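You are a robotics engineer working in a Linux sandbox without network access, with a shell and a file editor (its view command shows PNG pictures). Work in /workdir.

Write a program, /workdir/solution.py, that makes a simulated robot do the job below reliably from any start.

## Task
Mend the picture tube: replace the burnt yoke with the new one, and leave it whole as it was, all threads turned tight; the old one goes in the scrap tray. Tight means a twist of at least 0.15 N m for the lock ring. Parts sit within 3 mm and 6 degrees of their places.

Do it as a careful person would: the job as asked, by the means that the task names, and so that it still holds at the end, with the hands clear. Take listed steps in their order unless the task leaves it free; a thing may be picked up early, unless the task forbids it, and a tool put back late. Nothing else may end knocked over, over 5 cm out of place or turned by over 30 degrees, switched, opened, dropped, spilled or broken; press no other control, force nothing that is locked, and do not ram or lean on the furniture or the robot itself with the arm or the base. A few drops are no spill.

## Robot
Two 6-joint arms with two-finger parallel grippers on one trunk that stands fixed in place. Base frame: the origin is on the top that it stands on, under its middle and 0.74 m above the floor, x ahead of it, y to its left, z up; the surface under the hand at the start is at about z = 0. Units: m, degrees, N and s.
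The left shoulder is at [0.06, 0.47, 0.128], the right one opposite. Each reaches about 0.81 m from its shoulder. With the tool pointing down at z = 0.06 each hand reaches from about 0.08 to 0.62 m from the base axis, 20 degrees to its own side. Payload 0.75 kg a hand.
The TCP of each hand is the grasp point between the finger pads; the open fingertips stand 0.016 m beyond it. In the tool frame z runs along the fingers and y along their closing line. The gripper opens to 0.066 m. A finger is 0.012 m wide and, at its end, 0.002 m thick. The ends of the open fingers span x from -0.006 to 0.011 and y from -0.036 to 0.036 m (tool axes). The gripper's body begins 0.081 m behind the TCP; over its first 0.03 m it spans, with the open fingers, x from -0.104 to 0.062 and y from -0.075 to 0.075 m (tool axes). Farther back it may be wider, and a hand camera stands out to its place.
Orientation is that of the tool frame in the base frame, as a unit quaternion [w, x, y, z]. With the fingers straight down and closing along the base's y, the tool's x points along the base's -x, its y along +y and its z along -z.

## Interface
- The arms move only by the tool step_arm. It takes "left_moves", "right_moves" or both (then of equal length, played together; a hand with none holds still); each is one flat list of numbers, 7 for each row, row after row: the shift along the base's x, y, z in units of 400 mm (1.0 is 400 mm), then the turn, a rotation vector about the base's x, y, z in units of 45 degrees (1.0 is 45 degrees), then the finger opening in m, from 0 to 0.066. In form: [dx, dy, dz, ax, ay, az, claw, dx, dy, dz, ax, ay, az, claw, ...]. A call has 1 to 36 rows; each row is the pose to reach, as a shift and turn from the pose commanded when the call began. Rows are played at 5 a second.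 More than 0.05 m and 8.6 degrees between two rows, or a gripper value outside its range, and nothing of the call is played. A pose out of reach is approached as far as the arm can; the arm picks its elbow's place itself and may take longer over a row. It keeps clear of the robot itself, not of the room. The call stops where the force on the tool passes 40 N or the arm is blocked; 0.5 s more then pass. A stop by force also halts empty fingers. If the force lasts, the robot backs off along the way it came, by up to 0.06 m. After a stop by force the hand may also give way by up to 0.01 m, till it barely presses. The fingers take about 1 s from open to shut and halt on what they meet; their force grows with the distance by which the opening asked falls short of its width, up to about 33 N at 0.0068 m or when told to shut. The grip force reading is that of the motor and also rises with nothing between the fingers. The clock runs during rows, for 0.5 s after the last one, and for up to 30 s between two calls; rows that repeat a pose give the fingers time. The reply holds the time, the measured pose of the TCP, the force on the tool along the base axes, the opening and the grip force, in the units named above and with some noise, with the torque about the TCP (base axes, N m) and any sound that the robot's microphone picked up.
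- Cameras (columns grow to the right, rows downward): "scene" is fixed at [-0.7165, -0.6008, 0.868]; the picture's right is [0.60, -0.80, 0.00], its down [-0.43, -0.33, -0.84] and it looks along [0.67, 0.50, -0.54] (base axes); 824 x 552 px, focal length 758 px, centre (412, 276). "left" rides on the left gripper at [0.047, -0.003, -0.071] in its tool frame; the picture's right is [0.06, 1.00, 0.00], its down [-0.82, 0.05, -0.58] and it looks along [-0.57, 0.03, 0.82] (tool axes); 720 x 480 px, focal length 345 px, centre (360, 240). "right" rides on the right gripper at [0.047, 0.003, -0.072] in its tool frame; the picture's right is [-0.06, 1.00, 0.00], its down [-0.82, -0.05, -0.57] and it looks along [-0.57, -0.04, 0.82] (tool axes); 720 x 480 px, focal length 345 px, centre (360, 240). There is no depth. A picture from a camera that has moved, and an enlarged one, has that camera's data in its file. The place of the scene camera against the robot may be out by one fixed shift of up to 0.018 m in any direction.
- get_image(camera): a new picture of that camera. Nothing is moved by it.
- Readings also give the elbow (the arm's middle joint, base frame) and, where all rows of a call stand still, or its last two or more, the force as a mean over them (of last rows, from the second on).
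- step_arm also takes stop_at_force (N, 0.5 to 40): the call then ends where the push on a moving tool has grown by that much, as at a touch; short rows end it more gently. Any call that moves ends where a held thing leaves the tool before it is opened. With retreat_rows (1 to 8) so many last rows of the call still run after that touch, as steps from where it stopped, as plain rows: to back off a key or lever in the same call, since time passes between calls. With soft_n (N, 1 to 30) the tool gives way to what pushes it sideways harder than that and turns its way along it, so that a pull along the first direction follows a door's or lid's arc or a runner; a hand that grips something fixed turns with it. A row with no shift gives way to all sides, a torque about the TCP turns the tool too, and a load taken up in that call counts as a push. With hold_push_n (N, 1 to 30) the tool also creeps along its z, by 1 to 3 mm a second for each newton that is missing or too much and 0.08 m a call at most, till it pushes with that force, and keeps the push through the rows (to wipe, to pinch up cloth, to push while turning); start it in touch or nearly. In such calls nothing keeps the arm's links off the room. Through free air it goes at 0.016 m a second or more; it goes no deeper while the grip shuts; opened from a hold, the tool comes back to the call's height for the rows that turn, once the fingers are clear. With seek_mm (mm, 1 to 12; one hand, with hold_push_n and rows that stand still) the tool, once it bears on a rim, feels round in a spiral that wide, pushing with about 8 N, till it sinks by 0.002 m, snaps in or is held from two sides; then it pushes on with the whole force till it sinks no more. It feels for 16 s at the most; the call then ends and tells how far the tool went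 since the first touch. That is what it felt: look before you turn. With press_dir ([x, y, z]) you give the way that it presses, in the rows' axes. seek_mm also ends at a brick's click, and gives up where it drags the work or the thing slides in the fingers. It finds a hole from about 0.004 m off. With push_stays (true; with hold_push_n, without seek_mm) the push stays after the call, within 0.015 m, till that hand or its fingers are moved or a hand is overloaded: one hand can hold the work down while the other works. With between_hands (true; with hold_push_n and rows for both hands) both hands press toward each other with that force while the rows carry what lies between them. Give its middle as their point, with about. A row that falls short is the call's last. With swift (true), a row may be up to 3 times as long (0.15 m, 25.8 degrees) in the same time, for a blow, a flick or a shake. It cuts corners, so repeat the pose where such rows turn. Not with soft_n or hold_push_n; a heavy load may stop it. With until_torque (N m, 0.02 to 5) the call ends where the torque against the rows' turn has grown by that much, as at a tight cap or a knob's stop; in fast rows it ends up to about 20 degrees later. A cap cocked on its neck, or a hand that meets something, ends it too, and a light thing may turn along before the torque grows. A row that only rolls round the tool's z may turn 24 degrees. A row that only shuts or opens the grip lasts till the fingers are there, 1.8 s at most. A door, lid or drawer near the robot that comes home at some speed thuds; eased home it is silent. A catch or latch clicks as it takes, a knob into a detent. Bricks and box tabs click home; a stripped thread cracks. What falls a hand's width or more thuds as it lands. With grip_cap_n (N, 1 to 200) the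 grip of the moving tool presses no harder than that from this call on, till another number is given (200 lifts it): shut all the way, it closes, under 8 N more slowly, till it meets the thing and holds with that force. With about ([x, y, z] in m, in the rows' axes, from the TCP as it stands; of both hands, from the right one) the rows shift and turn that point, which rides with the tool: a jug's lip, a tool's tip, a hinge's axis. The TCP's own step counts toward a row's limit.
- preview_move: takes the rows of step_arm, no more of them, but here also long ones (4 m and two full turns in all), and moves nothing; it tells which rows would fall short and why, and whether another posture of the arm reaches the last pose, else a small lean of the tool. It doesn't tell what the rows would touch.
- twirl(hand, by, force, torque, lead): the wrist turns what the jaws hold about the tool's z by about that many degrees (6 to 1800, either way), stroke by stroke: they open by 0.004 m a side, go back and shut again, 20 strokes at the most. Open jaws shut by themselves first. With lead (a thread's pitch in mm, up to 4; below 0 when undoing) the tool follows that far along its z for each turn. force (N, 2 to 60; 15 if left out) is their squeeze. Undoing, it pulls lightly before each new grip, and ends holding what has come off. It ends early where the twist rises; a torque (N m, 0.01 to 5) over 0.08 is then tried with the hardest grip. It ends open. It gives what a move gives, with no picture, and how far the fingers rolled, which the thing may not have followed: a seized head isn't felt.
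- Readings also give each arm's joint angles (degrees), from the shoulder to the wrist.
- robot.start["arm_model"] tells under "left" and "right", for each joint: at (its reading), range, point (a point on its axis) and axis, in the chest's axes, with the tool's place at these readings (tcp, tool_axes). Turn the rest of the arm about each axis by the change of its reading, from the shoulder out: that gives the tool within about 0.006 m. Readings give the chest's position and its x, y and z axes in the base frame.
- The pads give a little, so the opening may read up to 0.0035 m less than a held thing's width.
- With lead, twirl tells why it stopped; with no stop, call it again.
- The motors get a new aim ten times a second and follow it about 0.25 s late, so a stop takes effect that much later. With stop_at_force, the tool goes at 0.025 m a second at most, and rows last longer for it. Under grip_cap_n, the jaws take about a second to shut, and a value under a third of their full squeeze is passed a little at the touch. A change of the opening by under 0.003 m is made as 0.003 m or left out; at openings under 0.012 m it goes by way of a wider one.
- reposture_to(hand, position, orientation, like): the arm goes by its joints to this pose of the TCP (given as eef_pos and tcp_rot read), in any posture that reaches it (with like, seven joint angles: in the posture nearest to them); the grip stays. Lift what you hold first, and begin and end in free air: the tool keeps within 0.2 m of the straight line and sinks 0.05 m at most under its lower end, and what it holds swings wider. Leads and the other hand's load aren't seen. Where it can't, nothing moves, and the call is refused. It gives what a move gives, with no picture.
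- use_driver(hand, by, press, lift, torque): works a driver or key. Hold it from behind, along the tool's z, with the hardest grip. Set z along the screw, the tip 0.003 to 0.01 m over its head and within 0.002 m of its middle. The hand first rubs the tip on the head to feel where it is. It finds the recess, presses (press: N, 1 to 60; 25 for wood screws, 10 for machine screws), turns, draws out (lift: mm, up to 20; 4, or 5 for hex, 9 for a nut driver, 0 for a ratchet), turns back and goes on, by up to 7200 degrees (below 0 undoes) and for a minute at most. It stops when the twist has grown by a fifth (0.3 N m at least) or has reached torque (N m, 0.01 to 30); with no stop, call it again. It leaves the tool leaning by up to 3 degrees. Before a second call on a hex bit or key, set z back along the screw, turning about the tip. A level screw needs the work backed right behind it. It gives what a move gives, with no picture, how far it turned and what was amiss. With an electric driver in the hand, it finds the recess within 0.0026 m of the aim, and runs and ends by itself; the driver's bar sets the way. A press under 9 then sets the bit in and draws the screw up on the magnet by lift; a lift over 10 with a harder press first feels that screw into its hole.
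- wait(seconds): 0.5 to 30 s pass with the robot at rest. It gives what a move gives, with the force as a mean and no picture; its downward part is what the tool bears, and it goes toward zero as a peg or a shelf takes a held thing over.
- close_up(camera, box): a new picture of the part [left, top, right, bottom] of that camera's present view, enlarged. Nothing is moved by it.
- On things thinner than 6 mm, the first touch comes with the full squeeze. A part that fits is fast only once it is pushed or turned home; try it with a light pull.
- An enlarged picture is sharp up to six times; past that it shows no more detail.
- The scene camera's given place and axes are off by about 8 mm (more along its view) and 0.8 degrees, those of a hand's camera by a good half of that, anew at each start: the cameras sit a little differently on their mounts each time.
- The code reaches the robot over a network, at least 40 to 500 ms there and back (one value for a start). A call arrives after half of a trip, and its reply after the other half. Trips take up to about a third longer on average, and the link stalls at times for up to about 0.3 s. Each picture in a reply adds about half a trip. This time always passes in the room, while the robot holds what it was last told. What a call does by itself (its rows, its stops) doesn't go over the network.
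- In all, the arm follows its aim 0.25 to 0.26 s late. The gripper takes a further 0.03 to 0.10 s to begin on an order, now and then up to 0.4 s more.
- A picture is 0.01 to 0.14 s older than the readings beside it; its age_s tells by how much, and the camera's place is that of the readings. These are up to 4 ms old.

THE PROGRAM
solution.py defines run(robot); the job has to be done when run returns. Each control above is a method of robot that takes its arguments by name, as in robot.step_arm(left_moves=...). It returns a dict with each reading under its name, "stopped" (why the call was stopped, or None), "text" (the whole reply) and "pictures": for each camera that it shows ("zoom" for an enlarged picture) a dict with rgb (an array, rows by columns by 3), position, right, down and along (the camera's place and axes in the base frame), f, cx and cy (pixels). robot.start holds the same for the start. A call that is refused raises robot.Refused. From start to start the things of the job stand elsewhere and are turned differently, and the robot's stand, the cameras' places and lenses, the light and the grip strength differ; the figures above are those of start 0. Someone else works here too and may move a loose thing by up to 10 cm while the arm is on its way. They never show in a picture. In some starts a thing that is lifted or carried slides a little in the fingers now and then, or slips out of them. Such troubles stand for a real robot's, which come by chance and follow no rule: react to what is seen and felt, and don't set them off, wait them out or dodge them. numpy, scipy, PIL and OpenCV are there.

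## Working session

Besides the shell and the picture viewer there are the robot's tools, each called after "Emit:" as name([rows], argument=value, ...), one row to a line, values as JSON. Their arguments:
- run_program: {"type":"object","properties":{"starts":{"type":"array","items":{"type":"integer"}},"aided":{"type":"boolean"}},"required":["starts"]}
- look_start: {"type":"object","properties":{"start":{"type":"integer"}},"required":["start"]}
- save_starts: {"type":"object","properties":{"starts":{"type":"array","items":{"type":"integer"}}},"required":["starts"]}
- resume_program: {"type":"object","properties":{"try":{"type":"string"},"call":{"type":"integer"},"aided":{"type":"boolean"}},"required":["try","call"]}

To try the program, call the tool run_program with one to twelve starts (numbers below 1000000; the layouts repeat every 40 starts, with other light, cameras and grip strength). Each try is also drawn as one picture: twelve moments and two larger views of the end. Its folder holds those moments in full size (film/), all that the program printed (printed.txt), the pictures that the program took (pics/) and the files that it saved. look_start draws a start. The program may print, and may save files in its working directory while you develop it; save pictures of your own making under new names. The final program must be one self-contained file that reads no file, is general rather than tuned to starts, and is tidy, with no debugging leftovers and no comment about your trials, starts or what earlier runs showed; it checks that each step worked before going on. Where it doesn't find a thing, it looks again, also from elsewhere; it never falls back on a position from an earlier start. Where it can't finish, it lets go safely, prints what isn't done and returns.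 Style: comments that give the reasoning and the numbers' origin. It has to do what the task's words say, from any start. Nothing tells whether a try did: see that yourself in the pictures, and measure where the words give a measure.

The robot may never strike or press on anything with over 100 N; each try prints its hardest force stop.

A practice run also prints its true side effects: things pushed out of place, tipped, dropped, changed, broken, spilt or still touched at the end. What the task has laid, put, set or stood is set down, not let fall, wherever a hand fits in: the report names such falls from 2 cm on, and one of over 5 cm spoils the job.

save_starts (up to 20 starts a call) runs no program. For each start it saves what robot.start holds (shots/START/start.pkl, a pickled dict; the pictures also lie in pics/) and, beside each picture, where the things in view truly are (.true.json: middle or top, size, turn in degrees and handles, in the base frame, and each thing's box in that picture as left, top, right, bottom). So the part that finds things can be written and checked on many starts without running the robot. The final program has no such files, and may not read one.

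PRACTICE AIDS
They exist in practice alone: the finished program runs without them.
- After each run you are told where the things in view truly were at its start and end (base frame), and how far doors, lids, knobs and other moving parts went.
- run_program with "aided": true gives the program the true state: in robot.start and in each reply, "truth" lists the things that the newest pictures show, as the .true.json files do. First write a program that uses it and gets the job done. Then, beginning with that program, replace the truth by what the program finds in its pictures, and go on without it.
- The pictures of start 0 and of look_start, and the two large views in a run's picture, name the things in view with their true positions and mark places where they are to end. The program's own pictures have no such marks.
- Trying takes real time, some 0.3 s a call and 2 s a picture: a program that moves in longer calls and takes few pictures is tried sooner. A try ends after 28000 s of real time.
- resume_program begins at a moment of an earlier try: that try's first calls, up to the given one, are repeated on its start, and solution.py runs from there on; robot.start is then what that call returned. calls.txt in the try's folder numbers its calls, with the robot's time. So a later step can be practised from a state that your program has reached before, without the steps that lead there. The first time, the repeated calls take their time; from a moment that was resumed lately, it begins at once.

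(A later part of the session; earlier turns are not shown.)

```bash
cd /workdir && cat src/p5_table.py && sed -n 1,330p src/p6_job.py
```

```text
# ---------------------------------------------------------------- the table

CELL = 4 * MM
TALLEST = 0.27  # the leaflet's height, which is taken for anything unknown

# The trunk and its post, and the base of an arm about its shoulder's axis.
TRUNK = [drum(50, 0, 100), drum(45, 0, 1000) - [0.03, 0, 0]]
ARM_BASE = [drum(100, 0, 30), drum(60, 0, 220)]


def hand_points(opening):
    """Points on the hand's underside, in the tool frame: the fingers, the camera, and the body with its bracket."""
    camera = [[80, y, -55] for y in (-25, 0, 25)]
    body = [[x, y, -81] for x in np.linspace(-120, 62, 8) for y in np.linspace(-75, 75, 7)]
    return np.vstack(both_fingers(FINGER_TIP + FINGER, opening) + [np.array(camera + body) * MM])


OPEN_HAND = hand_points(WIDE_OPEN)


def arm_points(arm, T):
    """Points under the open hand, the wrist and the forearm, with the tool at T."""
    elbow, wrist = arm.elbow_and_wrist(T)
    spine = np.vstack([np.linspace(apply(T, [0, 0, -0.15]), wrist, 2), np.linspace(wrist, elbow, 8)[1:6]])
    return np.vstack([apply(T, OPEN_HAND), np.reshape(spine[:, None] + disc(35, -40, 6), (-1, 3))])


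def grown(tops, mm):
    """A relief in which everything is so much wider and higher."""
    size = 2 * round(mm * MM / CELL) + 1
    tops = cv2.dilate(tops, cv2.getStructuringElement(cv2.MORPH_ELLIPSE, (size, size)))
    return tops + (tops > 0) * mm * MM


class Table:
    """A map of where the table has been seen bare."""

    def __init__(self):
        self.origin = np.array([-0.2, -0.9])
        ij = np.moveaxis(np.indices((250, 450)), 0, -1)
        self.cells = np.dstack([self.origin + ij * CELL, np.zeros(ij.shape[:2])])
        self.votes = np.zeros(ij.shape[:2])  # views that show a cell bare, less those that show it covered

    def index(self, points):
        return np.clip(np.round((points[..., :2] - self.origin) / CELL).astype(np.int32), 0, np.array(self.votes.shape) - 1)

    def at(self, values, points):
        ij = self.index(points)
        return values[ij[..., 0], ij[..., 1]]

    def room(self, taken=False):
        """For each cell, the distance to the nearest that is taken or not known to be bare. Specks do not count."""
        bare = cv2.medianBlur((self.votes > 0).astype(np.uint8), 3) * np.logical_not(taken)
        return cv2.distanceTransform(bare, cv2.DIST_L2, 5) * CELL

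    def add(self, view, tube):
        """Count a view's votes. What is known to be bare, and the strip round the stand, show it the table's colour."""
        strip = apply(tube, np.vstack([screen_outline(100 + mm, 85 + mm, 8, 0) for mm in (12, 24)]))
        mask = bare_table(view, np.vstack([strip, self.cells[::3, ::3][self.room()[::3, ::3] > 0.02]]))
        if mask.any():
            pixels = view.project(self.cells)
            seen = view.inside(pixels) & (view.pick(view.silhouette(view.cover, 4), pixels) == 0)
            seen &= norm(self.cells - view.pose[:3, 3], axis=-1) < 0.7
            self.votes += np.where(view.pick(mask, pixels), 1, -1) * seen

    def near(self, place, mm):
        return norm(self.cells[..., :2] - place[:2], axis=-1) < mm * MM

    def relief(self, things):
        """For each cell, the height of the highest of these convex solids over it."""
        tops = np.zeros(self.votes.shape)
        for points in things:
            under = np.zeros(tops.shape, np.uint8)
            cv2.fillConvexPoly(under, cv2.convexHull(self.index(points)[:, ::-1].astype(np.int32)), 1)
            faces = ConvexHull(np.vstack([points, points * [1, 1, 0] - [0, 0, MM]])).equations
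            faces = faces[faces[:, 2] > 0.3]
            roof = np.min(-(self.cells[under > 0] @ faces[:, :3].T + faces[:, 3]) / faces[:, 2], axis=1)
            tops[under > 0] = np.maximum(tops[under > 0], np.minimum(roof, points[:, 2].max()))
        return tops


class Surroundings:
    """What the hand has to keep clear of: the known solids, and whatever else is not bare table."""

    def __init__(self, table, things):
        self.table = table
        tops = table.relief(things)
        self.room = table.room(tops > 0)
        self.known = {mm: grown(tops, mm) for mm in (0, 6, 12, 20)}
        # The map shows a thing larger than it is, by the table that it hides and its shadow.
        self.unknown = TALLEST * ((table.room() == 0) & (grown(tops, 30) == 0))
        self.all = np.maximum(self.known[20], grown(self.unknown, 8))

    def floor(self, T, points):
        """How high the tool must be near pose T for these points, given in its frame, to pass over everything."""
        points = apply(T, points)
        return T[2, 3] + np.max(self.table.at(self.all, points) - points[:, 2])

    def hides(self, eye, place):
        sight = np.linspace(eye, place + [0, 0, 0.02], 30)
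        return np.any(self.table.at(self.known[0], sight) > sight[:, 2])

    def crowding(self, points):
        """How hemmed in these points are: 0 with room all round, about 1 with 6 mm to spare, over 3 if they would touch."""
        near = sum(weight * np.any(self.table.at(self.known[mm], points) > np.maximum(points[:, 2], 0))
                   for mm, weight in ((0, 3), (6, 1), (12, 0.4), (20, 0.1)))
        # Most unknown things are low, so they matter most under the lowest points.
        return near + 2 * np.average(self.table.at(self.unknown, points) > 0, weights=1 / (np.abs(points[:, 2]) + 0.02))


# ---------------------------------------------------------------- the job

ABOVE_NECK = NECK_TOP + 8  # mm: a part's foot at this height is clear of the pins
THREAD_START = 157         # mm: the lock ring's foot rests here before it is screwed down
STROKE = 300               # degrees: most of the wrist's roll, and whole flats of the lock ring
TIGHT = 0.3                # N m as read: twice what is asked, as up to 0.05 of it is the wrist's own friction
CARRY = 55                 # mm: a carried part's foot clears the tallest loose part
MOST_MISHAPS = 25
# Leaning farther, the hand's bracket or its camera would come down to the table.
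LEANS = (-38, -25, -12, 0, 12, 25, 35, 45)

# The tool's pose in the part's frame, the least and most opening (mm) to be expected, and whether the part
# can be fitted from this grip. The pads give, so the opening reads up to 3.5 mm less than the width.
Grip = namedtuple('Grip', 'pose least most plain')


def plain_grip(part, height, width, heading):
    """From straight above. The pads' middle is 3 mm off the wrist's axis, about which the lock ring turns."""
    ahead = 0 if part is LOCK_RING else 3
    return Grip(upright(yaw=heading) @ hand(np.array([ahead, 0, height + TIPS]) * MM, 0), width - 5, width + 3, True)


def leaning_grips(part, pose):
    """For a part that has tumbled or lies in a cramped place. The fingers close level, and the hand leans about that line."""
    height, width, headings = part.waists[-1 if tilt_of(pose) > 140 else 0]
    lines = np.array([pose[:3, :3] @ toward(heading + 90) for heading in headings])
    slopes = np.abs(lines[:, 2])
    for x, y, _ in lines[slopes < slopes.min() + 0.1]:
        waist = upright(apply(pose, [0, 0, height * MM]), np.degrees(np.arctan2(-x, y)))
        for lean in LEANS:
            T = waist @ leaning(lean) @ frame(np.array([-3, 0, 7 - TIPS]) * MM)  # 7 mm up the pads
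            above_ground = (apply(T, FINGER_TIP[:3] * np.array(MM))[:, 2].min() - lowest(part, pose)) / MM
            # A tab or the terminal block may come between the fingers as well.
            yield Grip(inv(pose) @ raised(T, max(0, 2.5 - above_ground)), width - 6, width + 14, False)


def stances(part, held):
    """The ways in which a part that is held so can be put down at the origin."""
    if lean_of(inv(held)) < 15:
        return [np.eye(4)]
    return [resting(part, leaning(lean) @ held) for lean in LEANS]


def is_upright(pose):
    return tilt_of(pose) < 0.1


class Job:
    def __init__(self, robot):
        self.arms = [Arm(robot, side) for side in ('right', 'left')]
        self.table = Table()
        self.worker = self.arm = self.arms[0]  # the arm that works on the tube, and the one that is out now
        self.stack = list(OLD_STACK)           # what is on the tube, from the bottom up
        self.unsure = set()                    # those of them that have not been seen to sit right
        self.poses = {}                        # where the things on the table were last seen
        self.part = None                       # the part being handled
        self.attempt, self.failures = None, []  # the tool's pose for taking it or putting it down, and those that went wrong
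        self.lost = self.scrapped = False
        self.wrong_way_up = False              # the lock ring on the neck has been felt to be upside down

    # -------- getting about

    def loose_solids(self, without):
        return [apply(pose, points) for part, pose in self.poses.items() if part is not without
                for points in (TRAY_SHELL if part is TRAY else solids(part.model, np.eye(4)))]

    def surroundings(self, arm, without=None):
        things = TRUNK + [points + each.shoulder * [1, 1, 0] for each in self.arms for points in ARM_BASE]
        if arm.tube is not None:
            things += solids(tube_model(self.stack), arm.tube)
        return Surroundings(self.table, things + self.loose_solids(without))

    def go(self, arm, T):
        """The empty hand travels high. A part is carried low, so that it does not fall far if it slips.

        But it is never lowered over the tube's stand: the funnel would fling it across the table.
        """
        around, points = self.surroundings(arm), hand_points(arm.opening)
        far = norm(gap(T, arm.pose)[:2]) > 0.03
        if arm.load:
            points = np.vstack([points, apply(arm.held, drum(arm.load.radius, 0, arm.load.height, sides=12))])

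        def floor(P):
            if not arm.load:
                return max(around.floor(P, points), TRAVEL_Z * far)
            over_stand = np.all(np.abs(apply(inv(arm.tube), P[:3, 3])[:2]) < [0.11, 0.095])
            return max(around.floor(P, points), (ABOVE_NECK * MM + arm.held[2, 3]) * over_stand)

        arm.travel(T, floor)

    def rest(self, arm):
        self.go(arm, hand(arm.around(0.24, 0, TRAVEL_Z), 0))

    def use(self, arm):
        """Only one arm is out at a time, so that they never meet."""
        if arm is not self.arm:
            self.rest(self.arm)
            self.arm = arm
        return arm

    def reaches_neck(self, arm):
        """Can this arm lift a yoke clear of the neck?"""
        return arm.ceiling(arm.polar(arm.tube[:3, 3])[0] + 0.02) > (ABOVE_NECK + 4 + NEW_YOKE.grips[0][0] + TIPS) * MM

    def overreach(self, arm, place):
        """By how much a place on the table is too far for the hand to point straight down there."""
        return max(0, arm.polar(place)[0] - 0.555)

    # -------- looking round

    def look_round(self, arm, direction):
        """Six views from above, which together show the table all round this side of the arm."""
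        for roll in np.arange(-150, 151, 60) * (1 if arm.roll < 0 else -1):
            self.go(arm, hand(arm.around(0.27, direction, TRAVEL_Z), direction - roll))
            yield arm.look()

    def inward(self, arm):
        """The direction from an arm's shoulder to the work in front of the robot."""
        return -50 * np.sign(arm.shoulder[1])

    def get_bearings(self, arm):
        """Find the tube and calibrate the arm on it. Returns the views taken for that."""
        views, matches = [], []
        self.use(arm)
        for direction in self.inward(arm) * np.array([1, 1.5, 0]):
            views += self.look_round(arm, direction)
            arm.find_fingers(views[-6:])
            matches = [match for match in (search_tube(arm.place(view)) for view in views) if match]
            log('tube in', [round(m.share, 2) for m in matches])  #DEV
            if matches:
                break
        else:
            raise Trouble('the picture tube is not to be seen')
        miss = arm.calibrate(matches)
        # Near views from several sides tell the joints' offsets apart. They stay above the tube's own ground,
        # or as near to it as the arm gets.
        direction = arm.polar(arm.tube[:3, 3])[1]
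        for roll, z in ((-80, 0.26), (0, 0.25), (80, 0.26), (0, 0.33)):
            place = arm.tube[:3, 3] - 0.04 * toward(direction - roll)
            while arm.ceiling(arm.polar(place)[0]) < z:
                place -= 0.01 * toward(direction)
            dx, dy, _ = arm.tube[:3, 3] - place
            self.go(arm, hand(place + [0, 0, z], np.degrees(np.arctan2(dy, dx))))
            views.append(arm.look())
            match = Match(views[-1], TUBE.model, arm.tube, 5, 1.5, narrowing(views[-1], raised(arm.tube, 100), 8))
            match = match if match.share > 0.7 else search_tube(views[-1])
            log('near', match and round(match.share, 2))  #DEV
            if match:
                matches.append(match)
                miss = arm.calibrate(matches)
        if len(matches) < 3 or miss > 1:
            raise Trouble(f'the {arm.side} camera gives no clear view of the tube')
        arm.agree_on(self.arms[0].tube)
        self.rest(arm)
        return [arm.place(view) for view in views]

    def survey(self):
        for arm in self.arms:
            self.rest(arm)
        views = [view for arm in self.arms for view in self.get_bearings(arm)]
        for _ in range(2):  # the second round spreads from what the first has found
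            for view in views:
                self.table.add(view, self.arms[0].tube)
        for part in (NEW_YOKE, TRAY):
            match = next((match for view in views for match in self.search_table(view, part) if match.share > 0.75), None)
            self.poses[part] = level(match.pose) if match else self.find(part, self.arms)
            note('survey', part, self.poses[part])  #DEV
        # From now on the new yoke is known by its pose, and its place is bare once it has been taken.
        self.table.votes[self.table.near(self.poses[NEW_YOKE][:3, 3], NEW_YOKE.radius + 20)] = 1
        self.worker = min(self.arms, key=lambda arm: (not self.reaches_neck(arm), arm.polar(self.poses[NEW_YOKE][:3, 3])[0]))

    def search_table(self, view, part, around=None, radius=0.45):
        """Matches of a part on the table. The leaflet's drawings of it have no bare table round them."""
        matches = search(view, part, view.pose[:3, 3] if around is None else around, radius)
        room = self.table.room()
        return [match for match in matches
                if np.mean(self.table.at(room, apply(match.pose, disc(part.radius + 30, 0))) > 0) > 0.15]

    def find(self, part, arms):
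        """Look for a thing all over the table, and return its pose."""
        studied = []
        for share in (1, 0, 1.6):
            for arm in arms:
                pose = self.pick_out(arm, part, self.look_round(self.use(arm), share * self.inward(arm)), studied)
                if pose is not None:
                    return pose
        raise Trouble(f'the {part.name} is not to be found')

    def pick_out(self, arm, part, views, studied):
        """A thing's pose, if these views show it standing on the table, or else a patch of its colour turns out to be it."""
        around, patches = self.surroundings(arm), []
        for view in views:
            view = view.behind(solids(tube_model(self.stack)[1:], arm.tube) + self.loose_solids(part))
            match = best_of(self.search_table(view, part))
            if match and match.share > 0.75 and self.table.at(around.known[0], match.pose[:3, 3]) == 0:
                return level(match.pose)
            if part is not TRAY:
                patches += likely_places(view, part.patch, 0.004, view.pose[:3, 3], 0.45)

        def promise(patch):
            # Where the table was covered from the start, it is more likely something else, or a drawing.
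            score, place = patch
            near = place + disc(20, 0, 12)
            return score - 0.6 * np.mean((self.table.at(self.table.votes, near) < 0) & (self.table.at(around.known[0], near) == 0))

        most = len(studied) + 3
        for score, place in sorted(patches, key=promise, reverse=True):
            if promise((score, place)) > 0.25 and len(studied) < most and all(norm(place - other) > 0.04 for other in studied):
                studied.append(place)
                log('    patch %.2f %.2f' % (score, promise((score, place))), (place * 1e3).round())  #DEV
                pose = self.study(part, place)
                if pose is not None:
                    return pose
        return None

    def study(self, part, place):
        """Look at a place closely from two sides. Returns the pose of the part if it is there, however it lies."""
        arm = self.use(min(self.arms, key=lambda arm: (self.overreach(arm, place), arm is not self.arm)))
        around, options, views = self.surroundings(arm), [], []
        for heading in range(0, 360, 30):
            for back in (0.02, 0.08, 0.14, 0.2):
                T = hand(place - back * toward(heading) + [0, 0, 0.085], heading)
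                T = at_height(T, max(T[2, 3], around.floor(T, OPEN_HAND)))
                eye = (T @ arm.mount)[:3, 3]
                if arm.reaches(T) and arm.polar(T[:3, 3])[0] > 0.19:
                    options.append((norm(eye - place) + 0.3 * around.hides(eye, place) + self.failures_near(T), heading, T))
        if len(options) < 2:
            return None
        first = min(options, key=lambda option: option[0])
        second = min(options, key=lambda option: option[0] - 0.003 * min(abs(wrap(option[1] - first[1])), 90))
        for _, _, self.attempt in (first, second):
            self.go(arm, self.attempt)
            views.append(arm.look().behind(solids(tube_model(self.stack)[1:], arm.tube) * bool(place[2] < 0.1)))
        self.attempt = None
        pose = search_lying(views, part, place)
        match = pose is not None and tilt_of(pose) < 20 and match_standing(views[1], part, level(pose), 4)
        return level(match.pose) if match and match.share > 0.75 else pose

    def see_tube(self, arm, view, unsure=None, beyond_mm=0):
        """Correct where this arm has the tube, by a view from where it is about to work, if it is out by so much."""
        neck = np.array([0, 0, 0.17])
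        for mm in (3, 10):
            match = Match(view, tube_model(self.stack, unsure), arm.tube, mm, (0.3, 0.3, 1), narrowing(view, raised(arm.tube, 150), mm),
                          pivot=apply(arm.tube, neck))
            log('    tube %.2f' % match.share, match.hits, mmdeg(gap(match.pose @ frame(neck), arm.tube @ frame(neck))))  #DEV
            if match.share > 0.6:
                if norm(apply(match.pose, neck) - apply(arm.tube, neck)) > beyond_mm * MM:
                    arm.tube = upright(apply(match.pose, neck) - neck, yaw_of(match.pose))
                return

    def see_top(self, arm, view, part):
        """The pose of a part on the neck, on top of what is under it, or None if it is not there."""
        self.see_tube(arm, view, part)
        heights = (part.seat, THREAD_START) if part is LOCK_RING else (part.seat,)
        if part is not BOARD:
            view = view.behind(solids(neck_above(part.seat + part.height + 2), arm.tube))
        matches = (match_standing(view, part, raised(arm.tube, z), 2) for z in heights)
        match = best_of(match for match in matches
                        if match and shows_turn(match, part) and norm(gap(match.pose, arm.tube)[:2]) < 2.5 * MM)
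        log('    top', part.name, match and ('%.2f' % match.share, match.hits, mmdeg(gap(match.pose, raised(arm.tube, part.seat)))))  #DEV
        return match and upright([*arm.tube[:2, 3], match.pose[2, 3]], yaw_of(match.pose))

    def see_loose(self, view, part):
        """The pose of a thing on the table: where it was last, or up to 10 cm away if someone has moved it."""
        if not is_upright(self.poses[part]):
            match = match_lying(view, part, self.poses[part], 12, 3)
            log('    lying', part.name, '%.2f' % match.share, match.hits, mmdeg(gap(match.pose, self.poses[part])))  #DEV
            if match.share < 0.5:
                return None
            self.poses[part] = match.pose
            return match.pose
        match = match_standing(view, part, self.poses[part])
        match = match or best_of(self.search_table(view, part, self.poses[part][:3, 3], 0.13))
        log('    loose', part.name, match and ('%.2f' % match.share, match.hits, mmdeg(gap(match.pose, self.poses[part]))))  #DEV
        if match:
            # Of the turns that look alike, keep the one nearest to the last.
            last = yaw_of(self.poses[part])
            turned = wrap(yaw_of(match.pose) - last, part.symmetry) * shows_turn(match, part)
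            self.poses[part] = upright(match.pose[:3, 3], last + turned)
        return match and self.poses[part]

    def see_load(self, arm):
        """Look how the part sits in the fingers. Returns the view, with the part as something in the way."""
        view, part = arm.look(), arm.load
        pivot = apply(arm.pose, [0, 0, TIPS * MM])
        T = arm.pose @ arm.held
        model = part.model if lean_of(inv(arm.held)) < 15 else facing(view, part, T)
        # The second fit allows for a slide of a few millimetres. It has to be clearly the better one.
        match, slid = (Match(view, model, T, mm, deg, narrowing(view, T, mm), pivot) for mm, deg in ((2, 1), (5, 5)))
        if slid.share > 0.7 and slid.hits.sum() > 1.15 * match.hits.sum():
            match = slid
        log('    load', part.name, '%.2f' % match.share, match.hits, match.tried, mmdeg(gap(match.pose, T)), 'SLID' * (match is slid))  #DEV
        if match.share > 0.5:
            arm.held = inv(arm.pose) @ match.pose
        return view.behind(solids(part.model, arm.pose @ arm.held))

    # -------- room for the hand

    def failures_near(self, T):
        return sum(norm(gap(T, failed) / [0.03, 0.03, 0.03, 25, 25, 25]) < 1 for failed in self.failures)

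    def drawback(self, arm, around, T):
        """What speaks against working with the tool at T, to which it comes along the fingers or from above."""
        poses = T, drawn_back(T, CARRY), raised(T, CARRY)
        if not all(arm.reaches(P) for P in poses):
            return np.inf
        # A leaning hand is placed less exactly. On the neck there is room all round.
        crowding = max(around.crowding(arm_points(arm, P)) for P in poses[:2]) if around else 0
        return crowding * (1 + lean_of(T) / 15) + self.failures_near(T)

    def best_grip(self, arm, part, pose):
        """The grip with the most room and the least roll, from which the part can be fitted, or else be stood up."""
        around = None if part in self.stack else self.surroundings(arm, without=part)

        def cost(grip):
            T = pose @ grip.pose
            if grip.plain:
                stuck = part not in (BURNT_YOKE, LOCK_RING) and abs(arm.roll_for(arm.tube @ grip.pose)) > 150
            else:
                stuck = 0.75 + min(map(tilt_of, stances(part, inv(grip.pose)))) / 120
            return self.drawback(arm, around, T) + 2 * stuck + abs(arm.roll_for(T)) / 1800

        options = [(cost(grip) + 0.7 * rank, grip) for rank, (height, width, headings) in enumerate(part.grips * is_upright(pose))
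                   for grip in (plain_grip(part, height, width, heading) for heading in headings)]
        if around and all(cost > 1.5 for cost, _ in options):
            options += [(cost(grip), grip) for grip in leaning_grips(part, pose)]
        least, grip = min(options, key=lambda option: option[0])
        log('    grip', part.name, 'cost %.2f' % least, 'w', grip.least, 'heading %.0f' % heading_of(pose @ grip.pose), *([] if grip.plain else ['LEAN %.0f' % np.degrees(np.arcsin(-(pose @ grip.pose)[2, 0])), 'tilt %.0f' % tilt_of(pose)]))  #DEV
```

```bash
cd /workdir && sed -n 331,790p src/p6_job.py
```

```text
        if least == np.inf:
            raise Trouble(f'the {part.name} is out of reach')
        return grip

    def best_turn(self, arm, around, place):
        """The pose in which to put the held part down at a place, as upright as may be, and what speaks against it."""
        ways = stances(arm.load, arm.held)
        least_tilt = min(map(tilt_of, ways))

        def cost(pose):
            T = pose @ inv(arm.held)
            # With the wrist 45 degrees off its middle, the grip from the opposite side is within its range too.
            # A hand leans best at a right angle to the arm.
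            roll = abs(abs(arm.roll_for(T)) - 45 - lean_of(T))
            return self.drawback(arm, around, T) + (tilt_of(pose) - least_tilt) / 40 + roll / 1800

        pose = min((upright(place, yaw) @ way for way in ways for yaw in ANY_HEADING), key=cost)
        return cost(pose), pose

    def free_spot(self, arm, users):
        """A pose for the held part on bare table, which all the given arms reach."""
        cells, around = self.table.cells, self.surroundings(arm)
        fits = around.room > (arm.load.radius + 8) * MM
        for part, pose in self.poses.items():
            if part is not TRAY:
                fits &= ~self.table.near(pose[:3, 3], part.radius + 55)  # room for the open fingers
        # Room counts up to what the hand's body needs; beyond that, nearness to the tube.
        score = np.minimum(around.room, 0.07 + 0.001 * lean_of(inv(arm.held))) - 0.15 * norm(cells - arm.tube[:3, 3], axis=-1)
        for user in users:
            # Not behind the shoulder: the arm would have to pass the trunk. Rather not close to it either.
            ahead, radius = cells[..., 0] - user.shoulder[0], norm(cells[..., :2] - user.shoulder[:2], axis=-1)
            fits &= (radius > 0.19) & (radius < (0.55 if len(users) > 1 else 0.45)) & (ahead > -0.08 * radius)
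            score -= 0.4 * np.maximum(0.26 - radius, 0)
        score[~fits] = -np.inf
        options = [(np.inf, None)]
        while len(options) < 10 and score.max() > -np.inf and options[-1][0] > 0.2:
            place = cells[np.unravel_index(score.argmax(), score.shape)]
            options.append(self.best_turn(arm, around, place))
            score[self.table.near(place, 25)] = -np.inf
        log('    spot', [(tuple((p[:2, 3] * 1e3).round()), round(c, 2)) for c, p in options[1:]])  #DEV
        cost, pose = min(options, key=lambda option: option[0])
        if cost > 3:
            raise Trouble(f'there is no free place for the {arm.load.name}')
        return pose

    # -------- taking

    def height_of_load(self, arm):
        """Of the held part's foot above the tube's, in mm."""
        return ((arm.pose @ arm.held)[2, 3] - arm.tube[2, 3]) / MM

    def inspect(self, arm, part, heading):
        """Look down on the tube from just above it. Returns the pose of this part on the neck, or None."""
        for turned in (0, 60):
            roll = wrap(arm.polar(arm.tube[:3, 3])[1] - heading)
            T = hand(apply(arm.tube, [0, 0, (ABOVE_NECK + 12 + TIPS) * MM]), heading + turned * np.sign(roll))
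            if arm.reaches(T):
                self.go(arm, T)
                pose = self.see_top(arm, arm.look(), part)
                if pose is not None:
                    return pose
        return None

    def close_on(self, arm, part, pose, grip):
        """Shut the fingers on a part in this pose, and feel that it is as wide as it should be."""
        arm.grip(0)
        if arm.opening / MM > grip.least + 6:
            arm.pause()  # the gripper is sometimes late
        if not grip.least < arm.opening / MM < grip.most:
            log('    width', arm.opening, grip.least)  #DEV
            raise Mishap(f'the fingers missed the {part.name}')
        arm.load, arm.held, arm.width = part, inv(arm.pose) @ pose, arm.opening
        arm.held[1, 3] = 0  # the fingers centre it between them
        self.attempt = None
        note('gripped', part, pose, arm)  #DEV

    def take_from_tube(self, arm, part):
        pose = raised(arm.tube, part.seat)
        pose = self.inspect(arm, part, heading_of(pose @ self.best_grip(arm, part, pose).pose))
        if pose is None:
            raise Mishap(f'the {part.name} is not to be seen on the neck')
        self.unsure.add(part)
        if part is LOCK_RING:
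            self.unscrew(arm, pose)
        else:
            grip = self.best_grip(arm, part, pose)
            self.attempt = T = pose @ grip.pose
            self.go(arm, at_height(T, arm.pose[2, 3]))
            arm.line(T)
            arm.settle(T)
            self.close_on(arm, part, pose, grip)
        if part is BOARD and not self.follows(arm, 38):
            raise Mishap('the neck board does not come off')
        if arm.feel(raised(arm.pose, ABOVE_NECK + 4 - self.height_of_load(arm)), 12) > 4:
            raise Mishap(f'the {part.name} sticks on the neck')
        self.stack.remove(part)
        if part is LOCK_RING and self.wrong_way_up:
            arm.held, self.wrong_way_up = turned_over(part, arm.held), False

    def take_from_table(self, arm, part):
        """Pick up a loose part. Returns the grip."""
        def stays(within_mm):
            before = self.poses[part]
            if self.see_loose(arm.look(), part) is None:
                raise Mishap(f'the {part.name} is not where it was')
            moved = gap(self.poses[part], before)
            return norm(moved[:3]) < within_mm * MM and norm(moved[3:]) < 15

        def tool(back_mm=0):
            return drawn_back(self.poses[part] @ grip.pose, back_mm)

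        for _ in range(4):
            grip = self.best_grip(arm, part, self.poses[part])
            self.attempt = tool()
            self.go(arm, tool(CARRY))
            # Look from above, and again with the fingers round the part: it may be moved at any time.
            if stays(15):
                arm.settle(tool(CARRY - 5), 3)
                arm.line(tool())
                if stays(4):
                    arm.settle(tool())
                    self.close_on(arm, part, self.poses[part], grip)
                    del self.poses[part]
                    arm.line(raised(arm.pose, CARRY))
                    return grip
                arm.line(drawn_back(arm.pose, 30))
        raise Mishap(f'the {part.name} does not stay put')

    def follows(self, arm, most_n):
        """Aim above the held part, higher each time (some 4 N a millimetre), until it comes along or the pull is so hard."""
        start = arm.pose
        for mm in range(3, 22, 3):
            arm.line(raised(start, mm), 3, learn=False)
            log('    pull', mm, mmdeg(gap(arm.pose, start)), 'F', arm.force, 'w %.1f' % (arm.opening * 1e3))  #DEV
            if arm.pose[2, 3] - start[2, 3] > 2.5 * MM:
                return True
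            if -arm.force[2] > most_n:
                break
        return False

    # -------- the lock ring

    def grip_lock_ring(self, arm, pose, roll):
        """Take the lock ring, which has this pose on the neck, by the flats for which the wrist's roll is nearest to this."""
        # One height of grip serves over the 4 mm that the ring travels.
        middle = upright(apply(arm.tube, [0, 0, (LOCK_RING.seat + THREAD_START) / 2 * MM]), yaw_of(pose))
        height, width, headings = LOCK_RING.grips[0]
        grip = min((plain_grip(LOCK_RING, height, width, heading) for heading in headings),
                   key=lambda grip: abs(arm.roll_for(middle @ grip.pose) - roll))
        T = middle @ grip.pose
        arm.grip(0.05)
        arm.spin(arm.roll - arm.roll_for(T))
        arm.line(T)
        arm.settle(T)
        self.close_on(arm, LOCK_RING, middle, grip)

    def unscrew(self, arm, pose):
        """Turn the lock ring back stroke by stroke, until it follows a light pull. Its thread has three turns."""
        for _ in range(8):
            self.grip_lock_ring(arm, pose, STROKE / 2)
            arm.line(raised(arm.pose, 1.5), learn=False)  # lean upward, so that the arm goes with the thread
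            arm.spin(STROKE)
            log('    stroke', mmdeg(gap(arm.pose @ arm.held, arm.tube)), 'F', arm.force, 'M', arm.torque)  #DEV
            if self.follows(arm, 7):
                return
            pose = level(arm.pose @ arm.held)
        raise Mishap('the lock ring does not come off')

    def tighten(self, arm, pose):
        """Screw the lock ring down stroke by stroke until its twist rises, then pull it tight slowly."""
        for _ in range(9):
            self.grip_lock_ring(arm, pose, -STROKE / 2)
            arm.line(raised(arm.pose, -2.5), learn=False)  # press, so that the thread takes
            arm.spin(-STROKE, 12, until_torque=0.12)
            log('    stroke', mmdeg(gap(arm.pose @ arm.held, arm.tube)), 'F', arm.force, 'M', arm.torque)  #DEV
            if arm.stopped:
                self.grip_lock_ring(arm, level(arm.pose @ arm.held), 0)
                twists = [0]
                while len(twists) < 25 and np.mean(twists[-2:]) < TIGHT:
                    arm.spin(-2)
                    twists.append(arm.torque[2])
                log('    twists', np.array(twists))  #DEV
                note('tight', LOCK_RING, arm.pose @ arm.held, arm)  #DEV
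                # A weak grip slips before TIGHT; it will do if the twist has stayed well over what is asked.
                if np.mean(twists[-2:]) >= TIGHT or np.median(twists[-7:]) > 0.22:
                    return self.let_go(arm)
            pose = level(arm.pose @ arm.held)
        # It has spun on the rings without taking the thread, and may have dragged them round.
        self.unsure.update(RINGS)
        self.wrong_way_up = True
        raise Mishap('the lock ring does not come tight')

    # -------- putting

    def hover(self, arm, pose):
        """Carry the held part to above this pose, and look."""
        self.attempt = pose @ inv(arm.held)
        self.go(arm, raised(self.attempt, CARRY))
        return self.see_load(arm)

    def let_go(self, arm):
        arm.relax()
        arm.grip(WIDE_OPEN)

    def set_down(self, arm, pose):
        """Lower the held part to this pose until it bears on something, let go, and see that it is there."""
        part, T = arm.load, pose @ inv(arm.held)
        early = arm.feel(raised(T, 8), 12) > 4 or arm.feel(raised(T, -8), 3) > 18
        # If it has touched early at another place too, it is the part that has slid down in the fingers.
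        arm.balked = early and not arm.balked
        if arm.balked:
            self.table.votes[self.table.near(pose[:3, 3], part.radius)] = -1
            raise Mishap(f'something is in the way of the {part.name}')
        self.poses[part] = level(arm.pose @ arm.held) if is_upright(pose) else arm.pose @ arm.held
        self.let_go(arm)
        self.attempt = None
        arm.line(drawn_back(arm.pose, 30))
        # Out of a leaning hand it topples, and has to be looked at from above.
        self.lost = lean_of(T) > 15 or not is_upright(pose) or self.see_loose(arm.look(), part) is None
        note('set down', part, self.poses[part], arm)  #DEV

    def park(self, arm, users):
        pose = self.free_spot(arm, users)
        self.hover(arm, pose)
        self.set_down(arm, pose)

    def scrap(self, arm):
        for _ in range(3):
            tray = self.poses[TRAY]
            place = tray[:3, 3] * [1, 1, 0] + [0, 0, TRAY_FLOOR * MM]
            pose = self.best_turn(arm, self.surroundings(arm), place)[1]
            if self.see_loose(self.hover(arm, pose), TRAY) is None:
                self.park(arm, [arm])
                del self.poses[TRAY]
                self.poses[TRAY] = self.find(TRAY, self.arms)
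                return
            if norm(gap(self.poses[TRAY], tray)[:2]) < 0.012:
                self.set_down(arm, pose)
                self.scrapped = self.in_tray(BURNT_YOKE)
                return
        raise Mishap('the scrap tray does not stay put')

    def in_tray(self, part):
        return part in self.poses and np.all(np.abs(apply(inv(self.poses[TRAY]) @ self.poses[part], part.middle)) < 0.04)

    def put_away(self, arm):
        """Get the held part out of the hand: to the tray, or to where the arm that needs it next can reach it."""
        if arm.load is not BURNT_YOKE:
            self.park(arm, {arm, self.worker})
        elif not self.overreach(arm, self.poses[TRAY][:3, 3]):
            self.scrap(arm)
        else:
            self.park(arm, self.arms)

    def fit(self, arm):
        """Slide the held part down the neck, make it fast, and see that it sits right."""
        part = arm.load
        turns = sorted(range(0, 360, part.symmetry), key=lambda yaw: abs(wrap(yaw)))
        yaw = next((yaw for yaw in turns if abs(arm.roll_for(arm.tube @ upright(yaw=yaw) @ inv(arm.held))) < 155), 0)

        def tool(z):
            return arm.tube @ upright([0, 0, z * MM], yaw) @ inv(arm.held)

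        self.see_load(arm)  # it shows best against the bare table
        self.go(arm, tool(ABOVE_NECK + 8))
        # The part hides the neck now, so this view is less exact than the last one with an empty hand.
        self.see_tube(arm, self.see_load(arm), beyond_mm=2.5)
        if lean_of(tool(0)) > 8:
            raise Mishap(f'the {part.name} has tilted in the fingers')
        arm.line(tool(ABOVE_NECK), 8)
        arm.settle(tool(ABOVE_NECK - 3), 0.8)
        note('over neck', part, arm.pose @ arm.held, arm)  #DEV
        rest = THREAD_START if part is LOCK_RING else part.seat
        # Short steps until the bore has passed the glass's shoulder at 170 mm, and again near the seat.
        for z, step_mm in ((max(165, rest + 4), 4), (rest + 4, 10), (rest - 3, 3)):
            if self.height_of_load(arm) > z + 2 and arm.feel(tool(z), step_mm) > 2 and self.height_of_load(arm) > rest + 3:
                raise Mishap(f'the {part.name} does not go onto the neck')
        self.stack.append(part)
        self.unsure.add(part)
        if part is BOARD:
            self.push_home(arm)
        felt = self.height_of_load(arm)
        self.let_go(arm)
        note('fitted', part, raised(arm.tube, part.seat), arm)  #DEV
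        pose = self.inspect(arm, part, heading_of(arm.pose))
        if part is LOCK_RING and pose is not None:
            # Upside down, after a fall, it looks the same, but sinks to its seat without taking the thread.
            log('    lock ring felt %.1f seen %.1f' % (felt, gap(pose, arm.tube)[2] / MM))  #DEV
            self.wrong_way_up = felt + gap(pose, arm.tube)[2] / MM < THREAD_START + LOCK_RING.seat
            if self.wrong_way_up:
                raise Mishap('the lock ring is upside down')
            self.tighten(arm, pose)
            pose = self.check_rings(arm)
        if not self.sits_right(arm, part, pose):
            raise Mishap(f'the {part.name} does not sit right')
        self.unsure.remove(part)

    def push_home(self, arm):
        """Aim below the board, lower each time, until it snaps onto its pins."""
        start = arm.pose
        for mm in range(3, 20, 2):
            arm.line(raised(start, -mm), 3, learn=False)
            log('    push', mm, mmdeg(gap(arm.pose, start)), 'F', arm.force, 'w %.1f' % (arm.opening * 1e3))  #DEV
            if arm.heard_a_click():
                return
        raise Mishap('the neck board does not snap home')

    def sits_right(self, arm, part, pose):
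        """Well within the 3 mm and 6 degrees that the task allows. The lock ring's turn is set by its thread."""
        if pose is None:
            return False
        off = gap(pose, raised(arm.tube, part.seat))
        return abs(off[2]) < 2 * MM and (part is LOCK_RING or abs(wrap(off[5], part.symmetry)) < 4)

    def check_rings(self, arm):
        """The lock ring's pose. It can drag the ring under it round as it comes tight, so look at that one too."""
        heading = yaw_of(arm.tube) + 90
        pose = self.inspect(arm, LOCK_RING, min(heading, heading + 180, key=lambda h: abs(arm.roll_for(hand(arm.tube[:3, 3], h)))))
        ring = RINGS[-1]
        view = arm.look().behind(solids(LOCK_RING.model, raised(arm.tube, LOCK_RING.seat)) + solids(neck_above(165), arm.tube))
        match = match_standing(view, ring, raised(arm.tube, ring.seat), 2)
        log('    under', match and ('%.2f' % match.share, match.hits, mmdeg(gap(match.pose, raised(arm.tube, ring.seat)))))  #DEV
        if match and not self.sits_right(arm, ring, match.pose):
            self.unsure.add(ring)
        return pose

    # -------- the steps

    def parts_done(self):
        """How many parts, from the bottom up, are as they are to stay."""
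        right = [have is want and have not in self.unsure for have, want in zip(self.stack, NEW_STACK)]
        return (right + [False]).index(False)

    def undone(self):
        return ([f'the {part.name} is not fitted' for part in NEW_STACK[self.parts_done():]]
                + ['the burnt yoke is not in the scrap tray'] * (not self.scrapped))

    def step(self):
        """Do the next thing that the state of the work asks for. After a mishap the same rules pick up the thread."""
        done = self.parts_done()
        if self.lost:
            self.track_down(self.arm, self.part)
        elif self.arm.load:
            self.put_away(self.arm)
        elif len(self.stack) > done:
            self.part = self.stack[-1]
            # The burnt yoke goes straight to the tray if one arm reaches both.
            arm = next((arm for arm in self.arms if self.part is BURNT_YOKE and self.reaches_neck(arm)
                        and not self.overreach(arm, self.poses[TRAY][:3, 3])), self.worker)
            log('=== off', self.part.name, arm.side)  #DEV
            self.take_from_tube(self.use(arm), self.part)
            self.put_away(arm)
        else:
            self.part = NEW_STACK[done] if done < len(NEW_STACK) else BURNT_YOKE
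            goal = self.poses[TRAY] if self.part is BURNT_YOKE else self.worker.tube
            arm = min(self.arms, key=lambda arm: (self.overreach(arm, self.poses[self.part][:3, 3]),
                                                  self.overreach(arm, goal[:3, 3]) > 0, arm is not self.worker))
            log('=== on', self.part.name, arm.side)  #DEV
            grip = self.take_from_table(self.use(arm), self.part)
            if grip.plain and arm is self.worker and self.part is not BURNT_YOKE:
                self.fit(arm)
            else:
                self.put_away(arm)

    def get_clear(self):
        """After a mishap: leave a part that is on the neck there, keep hold of any other, and bring the hand up."""
        arm = self.arm
        arm.pause()
        on_neck = arm.load and norm(gap(arm.pose, arm.tube)[:2]) < 0.02 and self.height_of_load(arm) < ABOVE_NECK
        if arm.load and not arm.holds():
            # If the fingers have shut on something, it is the neck, or else the part in some other place.
            arm.load, arm.width = None if on_neck or arm.is_empty() else arm.load, arm.opening
        if arm.load in self.stack:
            arm.feel(raised(arm.pose, min(-1, arm.load.seat - self.height_of_load(arm))), 6)
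            arm.load = None
        if arm.load is None:
            self.lost = self.part is not None
            self.let_go(arm)
        elif on_neck:
            arm.feel(raised(arm.pose, ABOVE_NECK + 4 - self.height_of_load(arm)), 12)
        arm.line(raised(arm.pose, 20))
        arm.line(arm.aloft(arm.pose))

    def track_down(self, arm, part):
        """Find out where a part has got to: on the neck, near the hand, or elsewhere on the table."""
        log('=== track', part.name)  #DEV
        last, pose = self.poses.get(part, arm.pose @ arm.held), None
        near = last[:3, 3] * [1, 1, 0]
        if norm(near - arm.tube[:3, 3]) < 0.08 or part in self.stack:
            if part not in self.stack:
                self.stack.append(part)
            self.unsure.add(part)
            if self.inspect(arm, part, arm.polar(arm.tube[:3, 3])[1]) is None:
                self.stack.remove(part)
                pose = self.study(part, apply(arm.tube, [0, 0, 0.16]))  # it may hang askew on the pins
        self.poses.pop(part, None)
        if part not in self.stack:
            if pose is None:
                radius, direction = self.use(arm).polar(near)
                self.go(arm, arm.aloft(hand(arm.around(np.clip(radius - 0.08, 0.2, 0.45), direction, 0), direction)))
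                pose = self.pick_out(arm, part, [arm.look()], [])
            if pose is None:
                pose = self.find(part, sorted(self.arms, key=lambda other: other is not arm))
            # Only for the lock ring does it matter which side is up. That is taken to be as it last was.
            up = last[:3, 2] if part is LOCK_RING else [0, 0, 1]
            self.poses[part] = turned_over(part, pose) if part in REVERSIBLE and pose[:3, 2] @ up < 0 else pose
        if part is BURNT_YOKE:
            # Having dropped into the tray, it is still to be set down there, unless it lies too awkwardly to be taken.
            self.scrapped = self.in_tray(part) and (self.scrapped or not is_upright(self.poses[part]))
        note('tracked', part, self.poses.get(part), arm)  #DEV
        self.lost = False

    def work(self):
        if not restore(self):  #DEV
            self.survey()  #DEV
        #FINAL self.survey()
        mishaps, clear = 0, True
        while self.undone() or self.lost:
            checkpoint(self)  #DEV
            try:
                if not clear:
                    self.get_clear()
                    clear = True
                self.step()
            except Mishap as mishap:
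                log('!!!', mishap)  #DEV
                note('mishap', self.part, None, self.arm)  #DEV
                mishaps, clear = mishaps + 1, False
                self.failures += [] if self.attempt is None else [self.attempt]
                self.attempt = None
                if mishaps > MOST_MISHAPS:
                    raise
                print(f'Trying again: {mishap}.')

    def finish(self):
        """Leave nothing in the hand and the hands clear of the work."""
        if self.undone():
            self.get_clear()
            if self.arm.load:
                self.park(self.arm, [self.arm])
        self.rest(self.arm)


def run(robot):
    robot = Spy(robot)  #DEV
    job = JOB[0] = Job(robot)  #DEV
    #FINAL job = Job(robot)
    for stage in (job.work, job.finish):
        try:
            stage()
        except Exception as trouble:  # whatever went wrong, the hand is still to be emptied and drawn back
            log('GIVE UP', traceback.format_exc())  #DEV
            print(f'Giving up: {trouble}.')
    print('Not done: ' + '; '.join(job.undone()) + '.' if job.undone() else 'The picture tube is mended.')
```

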